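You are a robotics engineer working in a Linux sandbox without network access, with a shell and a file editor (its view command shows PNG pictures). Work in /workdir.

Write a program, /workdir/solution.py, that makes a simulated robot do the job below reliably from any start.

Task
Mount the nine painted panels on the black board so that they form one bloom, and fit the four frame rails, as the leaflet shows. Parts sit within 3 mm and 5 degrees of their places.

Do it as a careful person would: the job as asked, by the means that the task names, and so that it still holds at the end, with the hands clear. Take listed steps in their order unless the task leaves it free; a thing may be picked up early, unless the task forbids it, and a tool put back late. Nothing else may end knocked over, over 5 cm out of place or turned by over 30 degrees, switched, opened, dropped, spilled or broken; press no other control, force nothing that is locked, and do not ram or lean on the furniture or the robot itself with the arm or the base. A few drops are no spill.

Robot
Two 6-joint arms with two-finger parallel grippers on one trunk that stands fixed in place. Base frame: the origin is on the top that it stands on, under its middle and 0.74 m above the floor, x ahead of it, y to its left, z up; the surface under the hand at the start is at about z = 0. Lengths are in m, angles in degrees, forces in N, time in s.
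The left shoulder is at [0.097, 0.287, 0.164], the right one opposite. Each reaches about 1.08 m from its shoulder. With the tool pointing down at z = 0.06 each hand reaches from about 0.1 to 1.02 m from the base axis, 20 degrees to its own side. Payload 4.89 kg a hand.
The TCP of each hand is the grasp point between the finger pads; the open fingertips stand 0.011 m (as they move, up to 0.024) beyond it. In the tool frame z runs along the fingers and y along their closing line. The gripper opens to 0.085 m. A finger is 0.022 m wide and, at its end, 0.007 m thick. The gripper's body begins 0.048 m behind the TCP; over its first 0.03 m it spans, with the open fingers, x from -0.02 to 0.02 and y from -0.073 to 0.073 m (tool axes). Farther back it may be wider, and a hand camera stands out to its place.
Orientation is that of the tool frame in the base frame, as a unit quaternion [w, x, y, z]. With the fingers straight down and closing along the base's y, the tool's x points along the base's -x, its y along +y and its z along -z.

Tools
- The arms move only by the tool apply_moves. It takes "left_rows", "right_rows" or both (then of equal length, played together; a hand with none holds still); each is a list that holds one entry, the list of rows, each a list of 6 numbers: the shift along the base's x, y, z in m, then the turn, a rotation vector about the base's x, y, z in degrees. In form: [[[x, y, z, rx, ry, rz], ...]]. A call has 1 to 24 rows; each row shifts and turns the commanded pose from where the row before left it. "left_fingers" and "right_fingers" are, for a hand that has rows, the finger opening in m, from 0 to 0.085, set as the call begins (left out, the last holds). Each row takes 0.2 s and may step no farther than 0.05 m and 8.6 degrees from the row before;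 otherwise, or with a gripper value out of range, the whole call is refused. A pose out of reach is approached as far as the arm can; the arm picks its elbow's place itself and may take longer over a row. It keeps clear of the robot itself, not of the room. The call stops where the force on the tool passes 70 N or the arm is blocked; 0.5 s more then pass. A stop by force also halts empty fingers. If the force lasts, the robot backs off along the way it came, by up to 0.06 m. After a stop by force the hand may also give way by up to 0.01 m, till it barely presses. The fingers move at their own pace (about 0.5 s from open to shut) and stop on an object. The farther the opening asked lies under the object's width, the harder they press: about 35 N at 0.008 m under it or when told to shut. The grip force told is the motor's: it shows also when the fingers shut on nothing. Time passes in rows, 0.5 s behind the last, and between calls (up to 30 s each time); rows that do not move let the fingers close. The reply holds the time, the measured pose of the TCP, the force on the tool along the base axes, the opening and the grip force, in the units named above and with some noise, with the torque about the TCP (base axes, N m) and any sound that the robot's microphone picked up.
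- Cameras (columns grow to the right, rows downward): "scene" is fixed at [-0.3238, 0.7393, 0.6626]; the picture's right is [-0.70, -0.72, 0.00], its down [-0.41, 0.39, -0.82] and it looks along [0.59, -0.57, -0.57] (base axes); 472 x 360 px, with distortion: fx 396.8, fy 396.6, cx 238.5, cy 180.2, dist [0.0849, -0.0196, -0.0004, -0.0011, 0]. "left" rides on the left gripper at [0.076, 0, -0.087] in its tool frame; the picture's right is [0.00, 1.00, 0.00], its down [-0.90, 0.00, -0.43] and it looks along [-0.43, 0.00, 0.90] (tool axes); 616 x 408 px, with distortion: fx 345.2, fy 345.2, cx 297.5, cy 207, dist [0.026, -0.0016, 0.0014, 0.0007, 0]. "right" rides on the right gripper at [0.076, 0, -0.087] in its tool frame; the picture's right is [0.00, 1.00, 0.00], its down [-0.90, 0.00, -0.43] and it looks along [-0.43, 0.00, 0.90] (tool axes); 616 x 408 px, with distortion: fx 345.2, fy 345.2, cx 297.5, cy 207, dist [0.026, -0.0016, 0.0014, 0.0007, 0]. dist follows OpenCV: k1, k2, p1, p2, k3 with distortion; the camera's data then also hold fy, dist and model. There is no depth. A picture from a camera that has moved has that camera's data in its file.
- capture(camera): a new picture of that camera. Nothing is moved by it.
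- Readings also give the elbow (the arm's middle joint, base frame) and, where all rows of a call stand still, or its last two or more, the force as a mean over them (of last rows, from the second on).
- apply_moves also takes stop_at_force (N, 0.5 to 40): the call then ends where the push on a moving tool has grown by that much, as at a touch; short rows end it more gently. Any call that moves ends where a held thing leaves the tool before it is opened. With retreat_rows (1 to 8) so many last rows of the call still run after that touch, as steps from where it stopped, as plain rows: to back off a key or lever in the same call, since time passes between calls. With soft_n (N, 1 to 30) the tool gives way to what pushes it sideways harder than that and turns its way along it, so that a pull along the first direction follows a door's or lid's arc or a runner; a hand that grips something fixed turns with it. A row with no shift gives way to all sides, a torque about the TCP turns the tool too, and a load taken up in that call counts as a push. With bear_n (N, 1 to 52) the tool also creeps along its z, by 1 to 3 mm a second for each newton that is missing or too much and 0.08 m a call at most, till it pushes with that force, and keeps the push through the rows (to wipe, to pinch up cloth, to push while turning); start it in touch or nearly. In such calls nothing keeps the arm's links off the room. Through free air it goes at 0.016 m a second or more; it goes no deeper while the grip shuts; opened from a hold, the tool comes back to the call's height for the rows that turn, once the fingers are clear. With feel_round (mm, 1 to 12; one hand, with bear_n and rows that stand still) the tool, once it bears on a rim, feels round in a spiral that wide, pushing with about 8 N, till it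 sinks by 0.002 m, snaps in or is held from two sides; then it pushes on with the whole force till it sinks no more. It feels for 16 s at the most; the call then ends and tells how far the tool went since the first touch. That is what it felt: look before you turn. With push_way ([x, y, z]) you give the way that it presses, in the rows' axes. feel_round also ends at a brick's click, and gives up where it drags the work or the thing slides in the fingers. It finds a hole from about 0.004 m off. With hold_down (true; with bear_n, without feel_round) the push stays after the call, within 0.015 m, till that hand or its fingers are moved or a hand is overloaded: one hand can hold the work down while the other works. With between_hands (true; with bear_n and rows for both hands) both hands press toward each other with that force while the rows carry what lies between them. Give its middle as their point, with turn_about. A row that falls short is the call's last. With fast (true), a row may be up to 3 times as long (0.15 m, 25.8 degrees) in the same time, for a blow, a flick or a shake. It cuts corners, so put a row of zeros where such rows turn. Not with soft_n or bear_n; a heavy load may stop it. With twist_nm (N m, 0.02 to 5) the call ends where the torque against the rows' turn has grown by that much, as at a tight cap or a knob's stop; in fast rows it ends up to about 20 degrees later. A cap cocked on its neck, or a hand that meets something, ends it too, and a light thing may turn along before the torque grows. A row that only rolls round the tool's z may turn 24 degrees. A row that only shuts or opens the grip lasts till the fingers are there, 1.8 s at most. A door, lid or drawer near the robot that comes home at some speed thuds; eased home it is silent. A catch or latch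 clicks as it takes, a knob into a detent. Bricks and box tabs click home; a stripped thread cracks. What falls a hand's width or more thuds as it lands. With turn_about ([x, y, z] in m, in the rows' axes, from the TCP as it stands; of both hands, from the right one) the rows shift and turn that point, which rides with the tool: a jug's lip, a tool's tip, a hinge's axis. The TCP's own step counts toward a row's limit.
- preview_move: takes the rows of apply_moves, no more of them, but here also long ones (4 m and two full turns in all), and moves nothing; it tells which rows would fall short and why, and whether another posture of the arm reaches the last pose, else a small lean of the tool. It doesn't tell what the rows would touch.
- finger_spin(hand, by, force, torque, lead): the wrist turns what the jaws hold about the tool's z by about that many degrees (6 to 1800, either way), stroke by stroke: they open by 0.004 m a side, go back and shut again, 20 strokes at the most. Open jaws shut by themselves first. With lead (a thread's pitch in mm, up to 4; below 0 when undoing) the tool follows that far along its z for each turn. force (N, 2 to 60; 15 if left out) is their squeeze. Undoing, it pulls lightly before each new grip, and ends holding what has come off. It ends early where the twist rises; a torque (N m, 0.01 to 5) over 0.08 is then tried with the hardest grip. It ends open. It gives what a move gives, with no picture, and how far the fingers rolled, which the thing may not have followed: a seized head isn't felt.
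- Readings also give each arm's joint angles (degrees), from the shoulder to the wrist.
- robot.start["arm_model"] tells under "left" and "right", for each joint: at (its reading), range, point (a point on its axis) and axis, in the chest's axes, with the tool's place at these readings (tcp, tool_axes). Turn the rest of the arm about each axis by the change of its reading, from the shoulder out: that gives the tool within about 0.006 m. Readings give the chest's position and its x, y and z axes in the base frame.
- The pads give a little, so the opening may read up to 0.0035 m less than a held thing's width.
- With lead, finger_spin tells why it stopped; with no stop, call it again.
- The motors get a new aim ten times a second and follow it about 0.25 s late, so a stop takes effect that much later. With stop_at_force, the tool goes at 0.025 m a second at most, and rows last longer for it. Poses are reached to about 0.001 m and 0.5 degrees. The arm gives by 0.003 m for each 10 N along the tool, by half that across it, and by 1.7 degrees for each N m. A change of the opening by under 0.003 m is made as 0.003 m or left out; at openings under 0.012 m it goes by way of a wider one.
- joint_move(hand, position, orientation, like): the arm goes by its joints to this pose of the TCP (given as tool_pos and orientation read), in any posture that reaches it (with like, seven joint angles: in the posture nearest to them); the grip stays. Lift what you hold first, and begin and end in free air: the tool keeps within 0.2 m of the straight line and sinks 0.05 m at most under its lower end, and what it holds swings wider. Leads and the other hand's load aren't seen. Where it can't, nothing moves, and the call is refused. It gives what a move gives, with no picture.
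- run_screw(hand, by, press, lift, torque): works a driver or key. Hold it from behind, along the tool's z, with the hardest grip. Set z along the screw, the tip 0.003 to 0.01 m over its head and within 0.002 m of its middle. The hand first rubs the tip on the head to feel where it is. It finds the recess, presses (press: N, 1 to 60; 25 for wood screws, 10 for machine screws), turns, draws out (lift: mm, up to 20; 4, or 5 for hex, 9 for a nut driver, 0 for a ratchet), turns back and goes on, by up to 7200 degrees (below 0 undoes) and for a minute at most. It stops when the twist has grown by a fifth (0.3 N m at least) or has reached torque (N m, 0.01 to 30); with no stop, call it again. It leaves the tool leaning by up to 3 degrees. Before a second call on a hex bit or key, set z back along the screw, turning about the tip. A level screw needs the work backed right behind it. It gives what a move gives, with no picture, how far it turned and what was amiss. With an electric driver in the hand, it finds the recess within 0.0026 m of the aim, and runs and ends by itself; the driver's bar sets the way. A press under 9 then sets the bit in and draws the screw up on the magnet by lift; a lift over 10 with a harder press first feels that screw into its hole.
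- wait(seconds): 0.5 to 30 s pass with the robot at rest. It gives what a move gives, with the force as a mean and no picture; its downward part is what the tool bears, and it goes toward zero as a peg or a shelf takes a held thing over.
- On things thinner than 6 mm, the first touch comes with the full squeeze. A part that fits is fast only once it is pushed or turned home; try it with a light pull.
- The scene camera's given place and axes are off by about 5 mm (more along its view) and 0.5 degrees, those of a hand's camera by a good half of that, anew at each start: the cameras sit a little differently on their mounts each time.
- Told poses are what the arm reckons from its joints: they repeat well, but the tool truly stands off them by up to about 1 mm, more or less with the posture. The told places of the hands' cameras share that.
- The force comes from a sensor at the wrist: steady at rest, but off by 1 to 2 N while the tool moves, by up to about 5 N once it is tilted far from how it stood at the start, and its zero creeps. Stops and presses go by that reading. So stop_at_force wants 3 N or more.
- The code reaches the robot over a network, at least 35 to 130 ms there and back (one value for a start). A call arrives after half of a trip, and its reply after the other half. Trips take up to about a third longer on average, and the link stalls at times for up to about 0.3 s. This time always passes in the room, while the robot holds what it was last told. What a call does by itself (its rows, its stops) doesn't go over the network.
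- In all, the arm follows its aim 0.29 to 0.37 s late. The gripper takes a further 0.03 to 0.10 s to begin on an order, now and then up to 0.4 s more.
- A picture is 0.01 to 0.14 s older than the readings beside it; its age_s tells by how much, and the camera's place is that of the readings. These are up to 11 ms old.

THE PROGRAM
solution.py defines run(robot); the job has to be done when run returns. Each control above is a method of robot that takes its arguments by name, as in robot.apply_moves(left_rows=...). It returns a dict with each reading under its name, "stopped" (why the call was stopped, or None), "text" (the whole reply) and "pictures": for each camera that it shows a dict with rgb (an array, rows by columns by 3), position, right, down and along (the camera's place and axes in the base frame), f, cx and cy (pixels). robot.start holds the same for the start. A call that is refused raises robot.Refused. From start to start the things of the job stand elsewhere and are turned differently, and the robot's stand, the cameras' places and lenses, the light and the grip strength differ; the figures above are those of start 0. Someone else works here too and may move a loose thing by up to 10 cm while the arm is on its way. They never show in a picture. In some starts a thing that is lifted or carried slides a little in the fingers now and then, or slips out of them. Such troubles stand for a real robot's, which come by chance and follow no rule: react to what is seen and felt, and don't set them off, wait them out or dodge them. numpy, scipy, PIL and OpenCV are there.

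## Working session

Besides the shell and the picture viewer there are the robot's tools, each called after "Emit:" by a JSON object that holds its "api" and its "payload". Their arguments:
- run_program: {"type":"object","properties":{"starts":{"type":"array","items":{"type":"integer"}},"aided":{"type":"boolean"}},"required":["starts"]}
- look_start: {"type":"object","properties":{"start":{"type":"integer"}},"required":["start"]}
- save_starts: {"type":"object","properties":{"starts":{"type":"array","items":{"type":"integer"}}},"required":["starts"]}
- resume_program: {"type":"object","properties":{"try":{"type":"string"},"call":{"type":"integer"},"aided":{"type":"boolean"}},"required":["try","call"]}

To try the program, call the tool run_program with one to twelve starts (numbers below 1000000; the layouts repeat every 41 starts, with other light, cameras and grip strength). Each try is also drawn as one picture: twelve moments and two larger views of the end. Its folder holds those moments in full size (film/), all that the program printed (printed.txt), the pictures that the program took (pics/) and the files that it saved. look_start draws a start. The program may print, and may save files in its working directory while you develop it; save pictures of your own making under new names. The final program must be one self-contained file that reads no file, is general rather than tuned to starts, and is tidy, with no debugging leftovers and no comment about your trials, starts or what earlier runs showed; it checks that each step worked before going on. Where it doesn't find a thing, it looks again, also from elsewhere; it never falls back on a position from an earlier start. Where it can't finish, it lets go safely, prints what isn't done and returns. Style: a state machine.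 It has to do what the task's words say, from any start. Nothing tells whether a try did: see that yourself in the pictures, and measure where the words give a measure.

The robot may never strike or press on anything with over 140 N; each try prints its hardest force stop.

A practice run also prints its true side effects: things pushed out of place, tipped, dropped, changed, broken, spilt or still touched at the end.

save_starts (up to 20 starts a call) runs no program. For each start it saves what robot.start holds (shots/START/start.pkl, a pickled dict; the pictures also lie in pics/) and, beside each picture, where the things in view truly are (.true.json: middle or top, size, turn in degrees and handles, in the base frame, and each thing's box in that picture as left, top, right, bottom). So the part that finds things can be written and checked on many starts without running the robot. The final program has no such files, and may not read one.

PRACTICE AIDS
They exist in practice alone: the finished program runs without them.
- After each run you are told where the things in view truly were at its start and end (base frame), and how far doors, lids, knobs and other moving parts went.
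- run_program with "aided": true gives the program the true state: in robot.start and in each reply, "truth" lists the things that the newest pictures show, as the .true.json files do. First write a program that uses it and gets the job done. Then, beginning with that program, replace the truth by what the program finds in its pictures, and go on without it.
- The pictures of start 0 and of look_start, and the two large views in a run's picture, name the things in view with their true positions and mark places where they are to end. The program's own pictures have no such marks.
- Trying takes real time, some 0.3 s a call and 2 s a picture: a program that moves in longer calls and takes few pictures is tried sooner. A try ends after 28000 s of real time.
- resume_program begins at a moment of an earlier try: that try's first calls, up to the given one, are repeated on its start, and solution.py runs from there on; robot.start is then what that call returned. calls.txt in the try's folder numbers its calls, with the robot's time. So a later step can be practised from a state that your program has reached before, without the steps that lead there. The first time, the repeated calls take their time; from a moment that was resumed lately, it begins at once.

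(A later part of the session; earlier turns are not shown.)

```bash
cd /workdir && ls && ls runs | tail -20 && wc -l src/*.py
```

```text
pics
runs
shots
solution.py
src
start0
tools
v
019_start1
019_start17
019_start21
019_start29
019_start32
019_start33
019_start40
019_start8
020_start1
020_start21
020_start24
020_start32
020_start40
020_start8
021_start1
021_start17
021_start29
021_start32
021_start33
021_start8
   152 src/a_geometry.py
   158 src/b_models.py
   371 src/c_vision.py
   183 src/d_arm.py
   276 src/e_scene.py
   243 src/f_motion.py
   299 src/g_grasps.py
   436 src/h_job.py
  2118 total
```

```bash
cd /workdir && cat src/h_job.py
```

```text
# ---------------------------------------------------------------- the state machine

SQUEEZE = 0.011                         # the fingers are told to shut this far under a part's width
TRIES_PER_SEAT, MISSES_PER_GRASP, PRESSES_PER_TRY, MOST_SETBACKS = 12, 3, 2, 40
SEATED_BESIDE, SEATED_ABOVE = 0.0025, 0.0022


def seat_error(model, frame, seat_frames):
    """How far a part's corners are, at the most, beside and above those of its seat."""
    corners = grid(*np.c_[-model.half, model.half])
    errors = [apply(frame, corners) - apply(seat_frame, corners) for seat_frame in seat_frames]
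    error = min(errors, key=lambda error: norm(error).max())
    return norm(error[:, :2]).max(), error[:, 2].max()


class Job:
    """Each state is a method that does one step, checks it, and returns the next state."""

    def __init__(self, robot):
        arms = [Arm(name, robot.start) for name in ("left", "right")]
        self.robot = robot
        self.scene = Scene(arms)
        self.hands = Hands(robot, arms, self.scene)
        self.planner = Planner(self.hands, self.scene)
        self.seat = self.part = self.transfer = None
        self.first_grip = self.grip = None      # the held part's pose in the tool frame: as taken, and now
        self.aim = None                         # the tool pose that has the held part at its goal
        self.watcher = None                     # the arm that stands over the seat, if any
        self.surveyed = False
        self.checked = []                       # the seats seen filled since a part was last touched
        self.misses = self.presses = self.setbacks = 0

    def run(self):
        state = self.rise
        while state is not None:
            try:
                state = state()
            except (Setback, self.robot.Refused) as trouble:
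                print(f"{state.__name__}: {trouble}")
                self.setbacks += 1
                given_up = state == self.finish or self.setbacks > MOST_SETBACKS + 3
                state = None if given_up else self.let_go if state in (self.lift, self.recover) else self.recover
        undone = [seat.name for seat in self.scene.seats if seat.part is None]
        print("Not done: " + ", ".join(undone) if undone else "All panels and rails are seated.")

    # Finding things

    def rise(self):
        for arm in self.hands.arms:
            self.hands.move_straight(arm, at_height(arm.pose, max(arm.pose[2, 3], TALLEST + 0.05)), MAX_OPENING)
        return self.find_board

    def find_board(self):
        """Looks along the table for the board, and for the leaflet that stands behind it."""
        scene = self.scene
        for x, y in ((0.3, 0.2), (0.3, -0.05), (0.3, 0.45), (0.3, 0.7), (0.3, -0.3)) * 2:
            if scene.board.missing:
                self.observe(np.array([x, y, 0]), 0.45)
        if scene.board.missing:
            print("The board is nowhere to be seen.")
            return self.finish
        for side in (0, 0.12, -0.12) * 4:
            if scene.leaflet.missing:
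                self.observe(scene.board.frame[:3, 3] + [0.18, side, 0], 0.47)
        if scene.leaflet.missing:
            print("The leaflet is nowhere to be seen, so the hands can't come down safely.")
            return self.finish
        return self.calibrate

    def calibrate(self):
        for arm in self.hands.arms[::-1]:
            if arm.board is None and self.setbacks < 4:
                for view in self.hands.calibrate(arm):
                    self.scene.observe(view)
        return self.survey

    def survey(self):
        """Looks past the rails for the clock face, and round the board till all parts are found."""
        middle, self.surveyed = self.scene.board.frame[:3, 3], True
        for aside in (-0.37, -0.44, -0.37, -0.44):
            if self.scene.clock.missing:
                self.observe(middle + (0, aside, 0), 0.36)
        for offset in ((0, -0.3), (0, 0.3), (-0.2, 0.12), (0.17, 0.28), (-0.17, 0.38), (-0.16, -0.2), (0.13, -0.25)):
            if (offset[1] > 0) in [part.model.patterned for part in self.scene.loose() if part.missing]:
                self.observe(middle + (*offset, 0), 0.36)
        return self.choose

    def observe(self, target, distance):
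        view = self.hands.look_at(target, distance)
        if view is not None:
            self.scene.observe(view)

    def seek(self):
        """Looks for a missing part: round where it was, then all round the board."""
        part, middle = self.part, self.scene.board.frame[:3, 3]
        places = middle + grid((0, -0.19, 0.17), (-0.38, -0.24, -0.08, 0.08, 0.26, 0.42), (0,))
        if part.frame is None:
            places = places[np.argsort(places[:, 1] * (-1 if part.model.patterned else 1), kind="stable")]
        else:
            last = part.frame[:3, 3] * [1, 1, 0]
            places = np.vstack([last, last, last + circle(0.08, 0, 4), places[np.argsort(norm(places - last))]])
        for place in places:
            self.observe(place, 0.25 + part.model.half[0])
            if not part.missing:
                return self.choose
        self.seat.tries += 3
        raise Setback(f"{part.model.name} is nowhere to be seen")

    # Taking a part

    def seat_frames(self, seat):
        return [self.scene.board.frame @ place for place in seat.places]

    def choose(self):
        """Takes the next empty seat in the leaflet's order, and a part for it; one that has tumbled goes first."""
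        empty = [seat for seat in self.scene.seats if seat.part is None]
        if not empty:
            return self.inspect
        due = [seat for seat in empty if seat.step == empty[0].step and seat.tries < TRIES_PER_SEAT]
        if not due or self.setbacks > MOST_SETBACKS:
            return self.finish

        def urgency(pair):
            seat, part = pair
            distance = 9 if part.frame is None else norm(part.frame[:3, 3] - self.seat_frames(seat)[0][:3, 3])
            return seat.tries // 3, not part.tumbled, seat.rank, distance

        pairs = [(seat, part) for seat in due for part in self.scene.loose() if part.model is seat.model]
        self.seat, self.part = min(pairs, key=urgency)
        if self.part.missing:
            return self.seek
        self.seat.tries += 1
        beside, _ = seat_error(self.part.model, self.part.frame, self.seat_frames(self.seat))
        return self.verify if beside < 0.004 and self.presses < PRESSES_PER_TRY else self.plan

    def plan(self):
        self.transfer = self.planner.plan(self.part, self.seat)
        if self.transfer is None:
            self.part.missing = True
            self.seat.tries += 2
            raise Setback(f"no way to take {self.part.model.name} to its seat")
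        return self.approach

    def approach(self):
        """Brings the hand over the part and looks whether it is still there."""
        hands, transfer = self.hands, self.transfer
        arm, part, opening = transfer.arm, transfer.part, transfer.pick.opening
        if arm.board is not None:
            self.scene.set_board(arm.board)
        planned = part.frame
        tools, hovers = self.planner.stops(transfer)
        hands.make_way(arm, hovers, opening)
        start, legs = arm.pose, []
        for tool, hover in zip(tools, hovers):
            legs += hands.route(arm, start, hover, hands.other(arm).pose, opening) or [hover[None]]
            if not hands.in_reach(arm, legs + [tool[None]]):
                self.planner.refused.append((arm, tool))
                return self.plan
            start = hover
        hands.travel(arm, hovers[0], opening)
        view = hands.look(arm)
        self.scene.observe(view)
        if not part.missing:
            self.scene.confirm(view, part)
        if part.missing:
            return self.choose
        shift, turn = gap_between(planned, part.frame)
        pick = self.planner.pick(arm, part, transfer.grasp)
        if shift > 0.02 or turn > 12 or pick is None or pick.cost > transfer.pick.cost + 6:
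            return self.choose
        transfer.pick = pick
        return self.grasp

    def grasp(self):
        hands, transfer = self.hands, self.transfer
        arm, part = transfer.arm, transfer.part
        tool = part.frame @ transfer.grasp.tool
        above, near = shifted(tool, 0.045 * way_back(tool)), shifted(tool, 0.026 * way_back(tool))
        hands.follow(arm, [line(arm.pose, above), line(above, near)], transfer.pick.opening)
        if hands.feel_towards(arm, tool, 7, 0.006):
            raise Setback(f"the fingers met something on the way down to {part.model.name}")
        hands.set_fingers(arm, transfer.grasp.width - SQUEEZE)
        if not self.holds():
            raise Setback(f"the fingers did not close on {part.model.name}")
        self.scene.held, self.misses, self.presses, self.checked, hands.viewed = part, 0, 0, [], []
        self.first_grip = self.grip = inverse(arm.pose) @ part.frame
        return self.lift

    def holds(self):
        return -0.0055 < self.transfer.arm.opening - self.transfer.grasp.width < 0.003

    def check_hold(self):
        if not self.holds():
            raise Setback(f"{self.transfer.part.model.name} has left the fingers")

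    def load(self):
        return apply(self.grip, self.transfer.part.model.edge_points)

    def raised(self, tool):
        """The tool pose straight above this one at which the held part is carried; a long one may droop."""
        height = CLOCK_HEIGHTS[1] + 0.008 + 0.17 * self.transfer.part.model.half[0]
        return shifted(tool, (height - apply(tool, self.load())[:, 2].min()) * UP)

    def lift(self):
        arm, way_out = self.transfer.arm, self.transfer.pick.way_out
        if norm(way_out) > 0:
            self.hands.move_straight(arm, shifted(arm.pose, 0.0025 * UP))
            if self.hands.feel_towards(arm, shifted(arm.pose, way_out), 8):
                raise Setback("the part met something on its way out")
        self.hands.move_straight(arm, self.raised(arm.pose))
        self.check_hold()
        return self.carry

    # Setting it in

    def goal_frame(self):
        transfer = self.transfer
        return transfer.goal if transfer.seat is None else self.scene.board.frame @ transfer.goal

    def held_grasp(self):
        return Grasp(inverse(self.grip), self.transfer.grasp.width, 0)

    def carry(self):
        self.hands.travel(self.transfer.arm, self.raised(self.goal_frame() @ inverse(self.grip)), load=self.load())
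        self.check_hold()
        return self.align

    def measure_grip(self):
        """Looks where the part now sits in the fingers, and returns the picture."""
        part = self.transfer.part
        view = self.hands.look(self.transfer.arm)
        self.check_hold()
        grip, score = find_in_hand(view, part.model, self.first_grip, self.grip)
        if score < 0.35:
            raise Setback(f"what the hand holds doesn't look like {part.model.name}")
        self.grip, part.frame = grip, view.tool @ grip
        return view

    def align(self):
        """Measures the part in the hand, and the board, and brings the part just over its goal."""
        hands, transfer = self.hands, self.transfer
        arm, seat, before = transfer.arm, transfer.seat, self.grip
        view = self.measure_grip()
        slide, swing = gap_between(before, self.grip)
        has_moved = slide > 0.004 or swing > 5
        if seat is not None:
            self.scene.place_board(view)
        release = self.planner.release_at(arm, transfer.part, self.held_grasp(), self.goal_frame())
        self.aim = self.goal_frame() @ inverse(self.grip)
        if has_moved:
            self.misses += 1
            hands.move_straight(arm, self.raised(arm.pose))
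        if seat is not None and seat.step == LONG_RAILS:
            self.aim = shifted(self.aim, rotate(self.scene.board.frame, 0.0005 * seat.outward))
        if np.isinf(self.planner.strain(arm, self.aim[None])[0]) and gap_between(self.first_grip, self.grip)[1] > 2:
            raise Setback(f"{transfer.part.model.name} has swung too far in the fingers")
        hands.move_straight(arm, self.raised(self.aim))
        if has_moved and self.misses <= MISSES_PER_GRASP:
            return self.align
        transfer.release = EARLY_RELEASES[-1] if release is None else release
        hands.move_straight(arm, shifted(self.aim, (0.015 if transfer.part.model.patterned else 0.027) * UP))
        return self.insert

    def insert(self):
        """Lowers the part by feel. A rail that catches with one end swings in the fingers, and twists the hand."""
        arm, release = self.transfer.arm, self.transfer.release
        torque = arm.torque
        self.hands.feel_towards(arm, shifted(self.aim, (release or -0.0015) * UP), 10, 0.003)
        self.check_hold()
        if self.transfer.seat is None:
            return self.release
        is_twisted = norm(arm.torque - torque) > 0.11 and not self.transfer.part.model.patterned
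        return self.work_in if self.stands_high() or is_twisted else self.check_entry

    def stands_high(self):
        return self.transfer.arm.pose[2, 3] - self.aim[2, 3] > self.transfer.release + 0.002

    def work_in(self):
        """Feels round with a part that has caught. The ends of a rail may go in one after the other."""
        arm = self.transfer.arm
        for count in range(3):
            if count > 0:
                self.hands.play(arm, rows_along(arm.pose, line(arm.pose, at_height(self.aim, arm.pose[2, 3]))))
            self.hands.feel_round(arm)
            self.check_hold()
            if not self.stands_high() and (count > 0 or self.transfer.part.model.patterned):
                break
        return self.check_entry

    def check_entry(self):
        """Looks whether the part is far enough in to be let go."""
        arm, part, seat = self.transfer.arm, self.transfer.part, self.transfer.seat
        self.measure_grip()
        beside, above = seat_error(part.model, part.frame, [self.goal_frame()])
        if beside < 0.003 and above < seat.entry - 0.0018:
            return self.release
        self.misses += 1
        if self.misses > MISSES_PER_GRASP:
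            raise Setback(f"{part.model.name} won't go in")
        self.hands.move_straight(arm, self.raised(arm.pose))
        return self.align

    def release(self):
        """Lets the part go; a short rail is first pushed outward against its pins, to leave the long ones room."""
        hands, transfer = self.hands, self.transfer
        arm, part = transfer.arm, transfer.part
        if transfer.seat is not None and transfer.seat.step == SHORT_RAILS:
            push = rotate(self.scene.board.frame, 0.002 * transfer.seat.outward)
            hands.play(arm, rows_along(arm.pose, shifted(arm.pose, push)[None]))
        hands.set_fingers(arm, transfer.grasp.width + 2 * RELEASE_PLAY + 0.0005)
        part.frame, part.tumbled, part.detail = self.goal_frame(), transfer.seat is not None, 0
        self.scene.held = None
        hands.move_straight(arm, shifted(arm.pose, 0.03 * UP))
        hands.move_straight(arm, shifted(arm.pose, (HOVER - 0.03) * UP), MAX_OPENING)
        if transfer.seat is None:
            return self.choose
        self.watcher = arm if part.model.patterned else None
        return self.verify

    def sits(self, view, part, seat):
        """Whether the picture shows the part in its seat. If it shows it elsewhere, that is noted."""
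        if view.arm.board is not None:
            self.scene.place_board(view)
        frames = self.seat_frames(seat)
        nearest = min(frames, key=lambda frame: gap_between(frame, part.frame)[1])
        frame, score = self.scene.fit_in_seat(view, part, nearest)
        beside, above = seat_error(part.model, frame, frames)
        if score > FOUND:
            part.note(frame, view)
        return score > STILL_THERE and beside < SEATED_BESIDE and above < SEATED_ABOVE

    def verify(self):
        """Looks whether the part sits in its seat, and again from elsewhere if it seems not to."""
        part, seat = self.part, self.seat
        frame, part.missing = self.seat_frames(seat)[0], True
        lengthwise = None if part.model.patterned else frame[:3, 0]
        for count in range(3):
            if self.watcher is None:
                view = self.hands.look_at(frame[:3, 3], 0.18 + part.model.half[0] / 2, lengthwise)
            else:
                view, self.watcher = self.hands.look(self.watcher), None
            if view is None:
                break
            if self.sits(view, part, seat):
                seat.part, part.tumbled, part.missing, self.presses = part, False, False, 0
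                self.checked.append(seat)
                self.scene.observe(view)
                return self.choose
            if not part.missing and count > 0:
                break
        print(f"{part.model.name} doesn't sit in its seat")
        part.tumbled = True
        self.presses += 1
        beside, above = seat_error(part.model, part.frame, self.seat_frames(seat))
        on_seat = not part.missing and beside < 0.004 and above < seat.entry + 0.003
        return self.press if on_seat and self.presses <= PRESSES_PER_TRY else self.choose

    def press(self):
        """Works a part that stands proud of its seat down with the shut fingertips."""
        hands, seat_frame = self.hands, self.seat_frames(self.seat)[0]
        choice = self.planner.press_for(self.part.model, seat_frame)
        if choice is None:
            return self.choose
        arm, tool = choice
        hands.travel(arm, shifted(tool, 0.05 * UP), 0.0)
        hands.move_straight(arm, shifted(tool, (self.seat.entry + 0.005) * UP))
        hands.feel_towards(arm, shifted(tool, -0.003 * UP), 5, 0.003)
        hands.feel_round(arm)
        hands.move_straight(arm, shifted(tool, HOVER * UP))
        self.checked = []
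        return self.verify

    def inspect(self):
        """Looks over the finished work, and closer at what seems amiss. The short rails sit if the long ones do."""
        doubtful = [seat for seat in self.scene.seats if seat not in self.checked and seat.step != SHORT_RAILS]
        for _ in range(2):
            places = [self.seat_frames(seat)[0][:3, 3] for seat in doubtful]
            view = self.hands.look_at(np.mean(places, 0), 0.3) if places else None
            if view is None:
                return self.finish
            self.checked += [seat for seat in doubtful if self.sits(view, seat.part, seat)]
            doubtful = [seat for seat in doubtful if seat not in self.checked]
        if not doubtful:
            return self.finish
        self.seat = doubtful[0]
        self.part, self.seat.part = self.seat.part, None
        return self.verify

    # After a setback

    def recover(self):
        """Takes a part that is still held to a free spot on the table."""
        transfer = self.transfer
        if self.scene.held is None or transfer.seat is None or not self.holds():
            return self.let_go
        self.hands.move_straight(transfer.arm, self.raised(transfer.arm.pose))
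        spot = self.planner.spot_for(transfer.arm, transfer.part, self.held_grasp())
        if spot is not None:
            transfer.goal, transfer.seat = spot, None
            return self.carry
        spot = self.planner.spot_for(transfer.arm, transfer.part, transfer.grasp)
        if spot is not None:
            self.hands.travel(transfer.arm, self.raised(spot @ transfer.grasp.tool), load=self.load())
        return self.let_go

    def let_go(self):
        """Lowers what is held till it rests, opens the fingers, and gets the hands clear."""
        hands, part = self.hands, self.scene.held
        if part is not None:
            arm = self.transfer.arm
            if self.holds():
                fingertips = apply(arm.pose, hand_balls(arm.opening)[0])[:, 2].min()
                hands.feel_towards(arm, shifted(arm.pose, (0.006 - fingertips) * UP), 12, 0.003)
            part.frame, part.tumbled, self.scene.held = arm.pose @ self.grip, True, None
        if self.transfer is not None:
            arm = self.transfer.arm
            self.transfer.part.missing = self.transfer.part in self.scene.loose()
            if arm.opening < self.transfer.grasp.width + 2 * RELEASE_PLAY:
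                hands.set_fingers(arm, self.transfer.grasp.width + 2 * RELEASE_PLAY + 0.0005)
        for arm in hands.arms:
            if arm.pose[2, 3] < HOVER + 0.02:
                hands.move_straight(arm, at_height(arm.pose, HOVER + 0.03))
        self.transfer = self.watcher = None
        return self.choose if self.surveyed else self.find_board

    def finish(self):
        for arm in self.hands.arms:
            if arm.pose[2, 3] < 0.2:
                self.hands.park(arm)
        return None


def run(robot):
    Job(robot).run()
```

```bash
cd /workdir && cat src/a_geometry.py src/b_models.py
```

```text
"""Mounts nine painted panels and four frame rails on the black board of the "Framed Bloom" kit.

The hand cameras find the parts by fitting models of them, and are calibrated on the board.
A state machine then takes the parts in the leaflet's order and checks each step.
Lengths are in metres, angles in degrees, and poses are 4 x 4 matrices in the base frame.
"""
import base64
import copy
import itertools
from dataclasses import dataclass

import cv2
import numpy as np
from scipy.optimize import least_squares
from scipy.spatial import ConvexHull
from scipy.spatial.transform import Rotation

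# ---------------------------------------------------------------- geometry

X_AXIS, Y_AXIS, UP = np.eye(3)


def pose(shift=(0, 0, 0), turn=(0, 0, 0)):
    """Pose, or stack of poses, from a shift and a rotation vector."""
    shift, turn = np.broadcast_arrays(np.asarray(shift, float), np.asarray(turn, float))
    result = np.tile(np.eye(4), shift.shape[:-1] + (1, 1))
    result[..., :3, :3] = Rotation.from_rotvec(np.radians(turn)).as_matrix()
    result[..., :3, 3] = shift
    return result


def flat_pose(x, y, z, yaw):
    x, y, z, yaw = np.broadcast_arrays(x, y, z, yaw)
    return pose(np.stack([x, y, z], -1), yaw[..., None] * UP)


def shifted(frame, shift):
    result = frame.copy()
    result[..., :3, 3] += shift
    return result


def inverse(frame):
    return np.linalg.inv(frame)


def rotate(frame, vectors):
    return vectors @ np.swapaxes(frame[..., :3, :3], -1, -2)


def apply(frame, points):
    return rotate(frame, points) + frame[..., None, :3, 3]


def turn_between(start, end):
    """Rotation vector, about the base axes, that turns one pose into another."""
    return Rotation.from_matrix(rotate(start, end[..., :3, :3])).as_rotvec(degrees=True)


def gap_between(start, end):
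    return norm(end[..., :3, 3] - start[..., :3, 3]), norm(turn_between(start, end))


def yaw_of(frame):
    return np.degrees(np.arctan2(frame[1, 0], frame[0, 0]))


def tilt_of(frame):
    return np.degrees(np.arccos(np.clip(frame[2, 2], -1, 1)))


def norm(vectors):
    return np.linalg.norm(vectors, axis=-1)


def unit(vectors):
    return vectors / np.maximum(norm(vectors), 1e-12)[..., None]


def dot(a, b):
    return (a * b).sum(-1)


def grid(*axes):
    return np.stack(np.meshgrid(*axes, indexing="ij"), -1).reshape(-1, len(axes)).astype(float)


def spread(low, high, step):
    """Middles of equal cells, about one step wide, between two bounds."""
    count = max(1, round((high - low) / step))
    return low + (np.arange(count) + 0.5) * (high - low) / count


def circle(radius, z, count):
    angle = np.arange(count) * 2 * np.pi / count
    return np.c_[radius * np.cos(angle), radius * np.sin(angle), np.full(count, z)]


def segment_distances(first, second):
    """Distances between all segments (..., n, 2, 3) and all segments (..., m, 2, 3)."""
    u = (first[..., 1, :] - first[..., 0, :])[..., :, None, :]
    v = (second[..., 1, :] - second[..., 0, :])[..., None, :, :]
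    w = first[..., :, None, 0, :] - second[..., None, :, 0, :]
    uu, vv, uv, uw, vw = dot(u, u) + 1e-12, dot(v, v) + 1e-12, dot(u, v), dot(u, w), dot(v, w)
    s = np.clip((uv * vw - uw * vv) / (uu * vv - uv * uv + 1e-14), 0, 1)
    t = np.clip((uv * s + vw) / vv, 0, 1)
    s = np.clip((uv * t - uw) / uu, 0, 1)
    return norm(w + s[..., None] * u - t[..., None] * v)


@dataclass
class Solid:
    """Convex body: its corners, and its faces as outward normals with offsets."""
    corners: np.ndarray
    normals: np.ndarray
    offsets: np.ndarray

    @staticmethod
    def around(points):
        points = np.asarray(points, float)
        planes = ConvexHull(points).equations
        planes = planes[np.unique(planes.round(5) + 0.0, axis=0, return_index=True)[1]]
        return Solid(points, planes[:, :3], planes[:, 3])

    @staticmethod
    def box(xs, ys, zs):
        return Solid.around(grid(xs, ys, zs))

    def at(self, frame):
        normals = rotate(frame, self.normals)
        return Solid(apply(frame, self.corners), normals, self.offsets - normals @ frame[:3, 3])

    def grown(self, margin):
        return Solid(self.corners, self.normals, self.offsets - margin)

    def distance(self, points):
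        """Signed distance; beside edges and corners it errs on the near side."""
        return (points @ self.normals.T + self.offsets).max(-1)

    def hides(self, points, eye, margin=-0.0002):
        """Which points have this body, grown by the margin, between them and the eye."""
        outside = points @ self.normals.T + self.offsets - margin
        rate = (eye - points) @ self.normals.T
        crossing = -outside / np.where(np.abs(rate) < 1e-12, 1e-12, rate)
        enter = np.where(rate <= -1e-12, crossing, 0).max(-1)
        leave = np.where(rate > -1e-12, crossing, 1).min(-1)
        return np.maximum(enter, 0) < np.minimum(leave, 1)

    def edges(self):
        on_face = np.abs(self.corners @ self.normals.T + self.offsets) < 1e-6
        pairs = itertools.combinations(range(len(self.corners)), 2)
        return [self.corners[[a, b]] for a, b in pairs if (on_face[a] & on_face[b]).sum() >= 2]


# ---------------------------------------------------------------- models of the things

# Board frame: x runs from the near row to the far row of the leaflet's top view, y to its left.
BOARD_HALF = np.array([0.107, 0.114])
BOARD_TOP, BLOCK_TOP, PIN_TOP = 0.009, 0.019, 0.031
PINS = BOARD_HALF - 0.009
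ROWS = ((0.0555, 0.043), (-0.005, 0.054), (-0.0605, 0.033))         # middle, depth
COLUMNS = ((0.065, 0.038), (0.005, 0.058), (-0.06, 0.048))          # middle, width
PANEL_GAP, PANEL_HEIGHT, PANEL_WALL = 0.012, 0.018, 0.0075
RAIL_WIDTH, RAIL_HEIGHT, RAIL_LAP, HOLE_RADIUS = 0.018, 0.022, 0.0185, 0.0035
CLOCK_RADIUS, CLOCK_HEIGHTS = 0.085, (0.03, 0.038)
LEAFLET_HALF, LEAFLET_HEIGHT, LEAFLET_RIDGE = np.array([0.0965, 0.21]), 0.265, 0.0885

TABLE_RGB = np.array([140.0, 160.0, 128.0])
BOARD_RGB, BLOCK_RGB, RAIL_RGB = (50, 48, 48), (188, 158, 108), (150, 117, 74)
PAPER_RGB, CLOCK_RGB = (178, 176, 168), (38, 58, 88)
PAINT_BLURS = np.array([0.0007, 0.0012, 0.0019, 0.003])

# The bloom as the leaflet shows it from above, without the gaps: a WebP picture, one pixel a millimetre.
BLOOM = """
@BLOOM@
"""


@dataclass(eq=False)
class Model:
    """What a thing looks like: solids, points on its edges, and coloured points on its faces."""
    name: str
    solids: list
    edge_points: np.ndarray
    edge_ways: np.ndarray
    edge_normals: np.ndarray            # the two faces that meet at each edge point
    skin_points: np.ndarray
    skin_normals: np.ndarray
    skin_colours: np.ndarray            # one set for each of PAINT_BLURS
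    half: np.ndarray
    crease_weight: float = 0.6          # of edges between two faces in view, against outline edges
    patterned: bool = False
    mottle: float = 1.0                 # how far its colours may stray, in clear differences
    turn_range: float = 360.0
    turn_step: float = 12.0


def edge_samples(solid, step, wanted=lambda middle: True, shortest=0.008):
    """Rows of point, direction and the two face normals, along the edges of a solid."""
    rows = []
    for start, end in solid.edges():
        length = norm(end - start)
        on_edge = np.abs(solid.normals @ (start + end) / 2 + solid.offsets) < 1e-6
        if length >= shortest:
            points = start + spread(0.001, length - 0.001, step)[:, None] * unit(end - start)
            rows += [[point, unit(end - start), *solid.normals[on_edge][:2]] for point in points if wanted(point)]
    return rows


def ring_samples(middle, radius, count):
    return [[middle + point, unit(np.cross(UP, point)), UP, -UP] for point in circle(radius, 0, count)]


def build_model(name, solids, edges, patches, half, **traits):
    """Patches are (points, normal, colour); the colour is one for all, or one for each blur and point."""
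    edges = np.array(edges)
    normals = np.vstack([np.broadcast_to(normal, points.shape) for points, normal, _ in patches])
    colours = np.concatenate([np.broadcast_to(colour, (len(PAINT_BLURS),) + points.shape)
                              for points, _, colour in patches], 1)
    return Model(name, solids, edges[:, 0], edges[:, 1], edges[:, 2:], np.vstack([patch[0] for patch in patches]),
                 normals, colour_features(colours), np.array(half), **traits)


def panel_model(bloom, row, column):
    depth, width = ROWS[row][1], COLUMNS[column][1]
    top, left = (round(1000 * sum(size for _, size in cells)) for cells in (ROWS[:row], COLUMNS[:column]))
    paint = bloom[top:top + round(1000 * depth), left:left + round(1000 * width)]
    half = np.array([depth, width, PANEL_HEIGHT]) / 2
    box = Solid.box(*np.c_[-half, half])
    points = grid(*(spread(-h + 0.002, h - 0.002, 0.003) for h in half[:2]), (half[2],))
    pixels = (1000 * (half[:2] - points[:, :2]) - 0.5)[:, ::-1]
    colours = [sample(cv2.GaussianBlur(paint, (0, 0), 1000 * blur), pixels) for blur in PAINT_BLURS]
    return build_model(f"panel {3 * row + column + 1}", [box], edge_samples(box, 0.004), [(points, UP, colours)],
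                       half, patterned=True)


def rail_model(name, length, tabs_up):
    """A bar with half-lapped ends; its tabs lie at the top or at the bottom."""
    half = np.array([length, RAIL_WIDTH, RAIL_HEIGHT]) / 2
    shoulder, sides = half[0] - RAIL_LAP, (-half[1], half[1])
    tab_top = half[2] if tabs_up else 0.0
    body = Solid.box((-shoulder, shoulder), sides, (-half[2], half[2]))
    tabs = Solid.box((-half[0], half[0]), sides, (tab_top - half[2], tab_top))
    edges = edge_samples(body, 0.006, lambda p: abs(p[0]) < shoulder - 1e-4)
    edges += edge_samples(body, 0.002, lambda p: abs(p[0]) > shoulder - 1e-4 and (p[2] > 0) != tabs_up)
    edges += edge_samples(tabs, 0.002, lambda p: abs(p[0]) > shoulder)
    for end in (-1, 1):
        edges += ring_samples(np.array([end * (half[0] - 0.009), 0, tab_top]), HOLE_RADIUS, 14)
    patches = [(grid(spread(-shoulder, shoulder, 0.008), (-0.005, 0, 0.005), (half[2],)), UP, RAIL_RGB),
               (grid(np.outer((-1, 1), half[0] - np.array([0.003, 0.014])).ravel(), (-0.006, 0.006), (tab_top,)),
                UP, RAIL_RGB)]
    return build_model(name, [body, tabs], edges, patches, half, turn_range=180.0, turn_step=3.0)


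def board_model():
    slab = Solid.box(*np.c_[-BOARD_HALF, BOARD_HALF], (0, BOARD_TOP))
    blocks = []
    for (x, depth), (y, width) in itertools.product(ROWS, COLUMNS):
        half = np.array([depth, width]) / 2 - PANEL_WALL
        levels = ((half, BOARD_TOP), (half, BLOCK_TOP - 0.0035), (half - 0.0025, BLOCK_TOP))
        blocks.append(Solid.around(np.vstack([grid(*np.c_[-h, h], (z,)) for h, z in levels]) + [x, y, 0]))
    pins = [Solid.around(np.vstack([circle(0.003, z, 8) for z in (BOARD_TOP, PIN_TOP)]) + [x, y, 0])
            for x, y in grid(*np.c_[-PINS, PINS])]
    cleats = [Solid.box((s * 0.1075, s * 0.1235), (y - 0.015, y + 0.015), (0, 0.007))
              for s in (-1, 1) for y in (-0.0685, 0.0685)]
    cleats += [Solid.box((-0.015, 0.015), (s * 0.1145, s * 0.1305), (0, 0.007)) for s in (-1, 1)]
    edges = edge_samples(slab, 0.008, shortest=0.1) + sum((edge_samples(block, 0.005) for block in blocks), [])
    points = grid(*(spread(-h, h, 0.012) for h in BOARD_HALF), (BLOCK_TOP - 0.0005,))
    to_block = np.min([block.distance(points) for block in blocks], 0)
    patches = [(points[to_block < 0] + 0.0005 * UP, UP, BLOCK_RGB),
               (points[to_block > 0.008] * [1, 1, 0] + BOARD_TOP * UP, UP, BOARD_RGB)]
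    return build_model("board", [slab] + blocks + pins + cleats, edges, patches, np.r_[BOARD_HALF, BOARD_TOP],
                       crease_weight=0.0, patterned=True, turn_step=5.0)


def clock_model():
    """The raised clock face of the neighbouring kit, which may overhang a rail."""
    low, high = CLOCK_HEIGHTS
    disc = Solid.around(np.vstack([circle(CLOCK_RADIUS + 0.001, z, 24) for z in (low, high)]))
    puck = Solid.around(np.vstack([circle(0.042, z, 12) for z in (0, low)]))
    patches = [(np.vstack([circle(0.078, high, 24), circle(0.064, high, 24)]), UP, CLOCK_RGB),
               (circle(0.015, high, 8), UP, (112, 122, 122))]
    return build_model("clock face", [disc, puck], ring_samples(high * UP, CLOCK_RADIUS, 60), patches,
                       (CLOCK_RADIUS, CLOCK_RADIUS, high), mottle=2.2, turn_range=1.0)


def leaflet_model():
    """A card that leans back from its front edge, which lies towards -x."""
    depth, width = LEAFLET_HALF
    tent = Solid.around(np.vstack([grid((-depth, depth), (-width, width), (0,)),
                                   grid((LEAFLET_RIDGE, depth), (-width, width), (LEAFLET_HEIGHT,))]))
    slope = unit(np.array([LEAFLET_RIDGE + depth, 0, LEAFLET_HEIGHT]))
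    facing = np.cross(slope, [0, 1, 0])
    on_face = lambda ups, ys: np.array([[-depth, y, 0] + up * slope for up, y in grid(ups, ys)])
    along, ups = spread(-width, width, 0.015), spread(0, 0.12, 0.015)
    edges = [[point, (0, 1, 0), facing, -UP] for point in on_face((0,), along)]
    edges += [[point, slope, facing, -facing] for point in on_face(ups, (-width, width))]
    patches = [(on_face((0.008,), along), facing, PAPER_RGB),
               (on_face(ups, (-width + 0.007, width - 0.007)), facing, PAPER_RGB),
               (grid((-depth - 0.012,), along, (0,)), UP, TABLE_RGB),
               (grid((-depth - 0.005, -depth + 0.01), (-width - 0.015, width + 0.015), (0,)), UP, TABLE_RGB)]
    return build_model("leaflet", [tent], edges, patches, (depth, width, LEAFLET_HEIGHT), turn_step=3.0)


def kit_models():
    """The nine panels by row and column, and the two kinds of rail."""
    picture = cv2.imdecode(np.frombuffer(base64.b64decode(BLOOM), np.uint8), cv2.IMREAD_COLOR)
    bloom = picture[..., ::-1].astype(np.float32)
    panels = {cell: panel_model(bloom, *cell) for cell in itertools.product(range(3), repeat=2)}
    return panels, rail_model("short rail", 2 * BOARD_HALF[0], False), rail_model("long rail", 2 * BOARD_HALF[1], True)
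```

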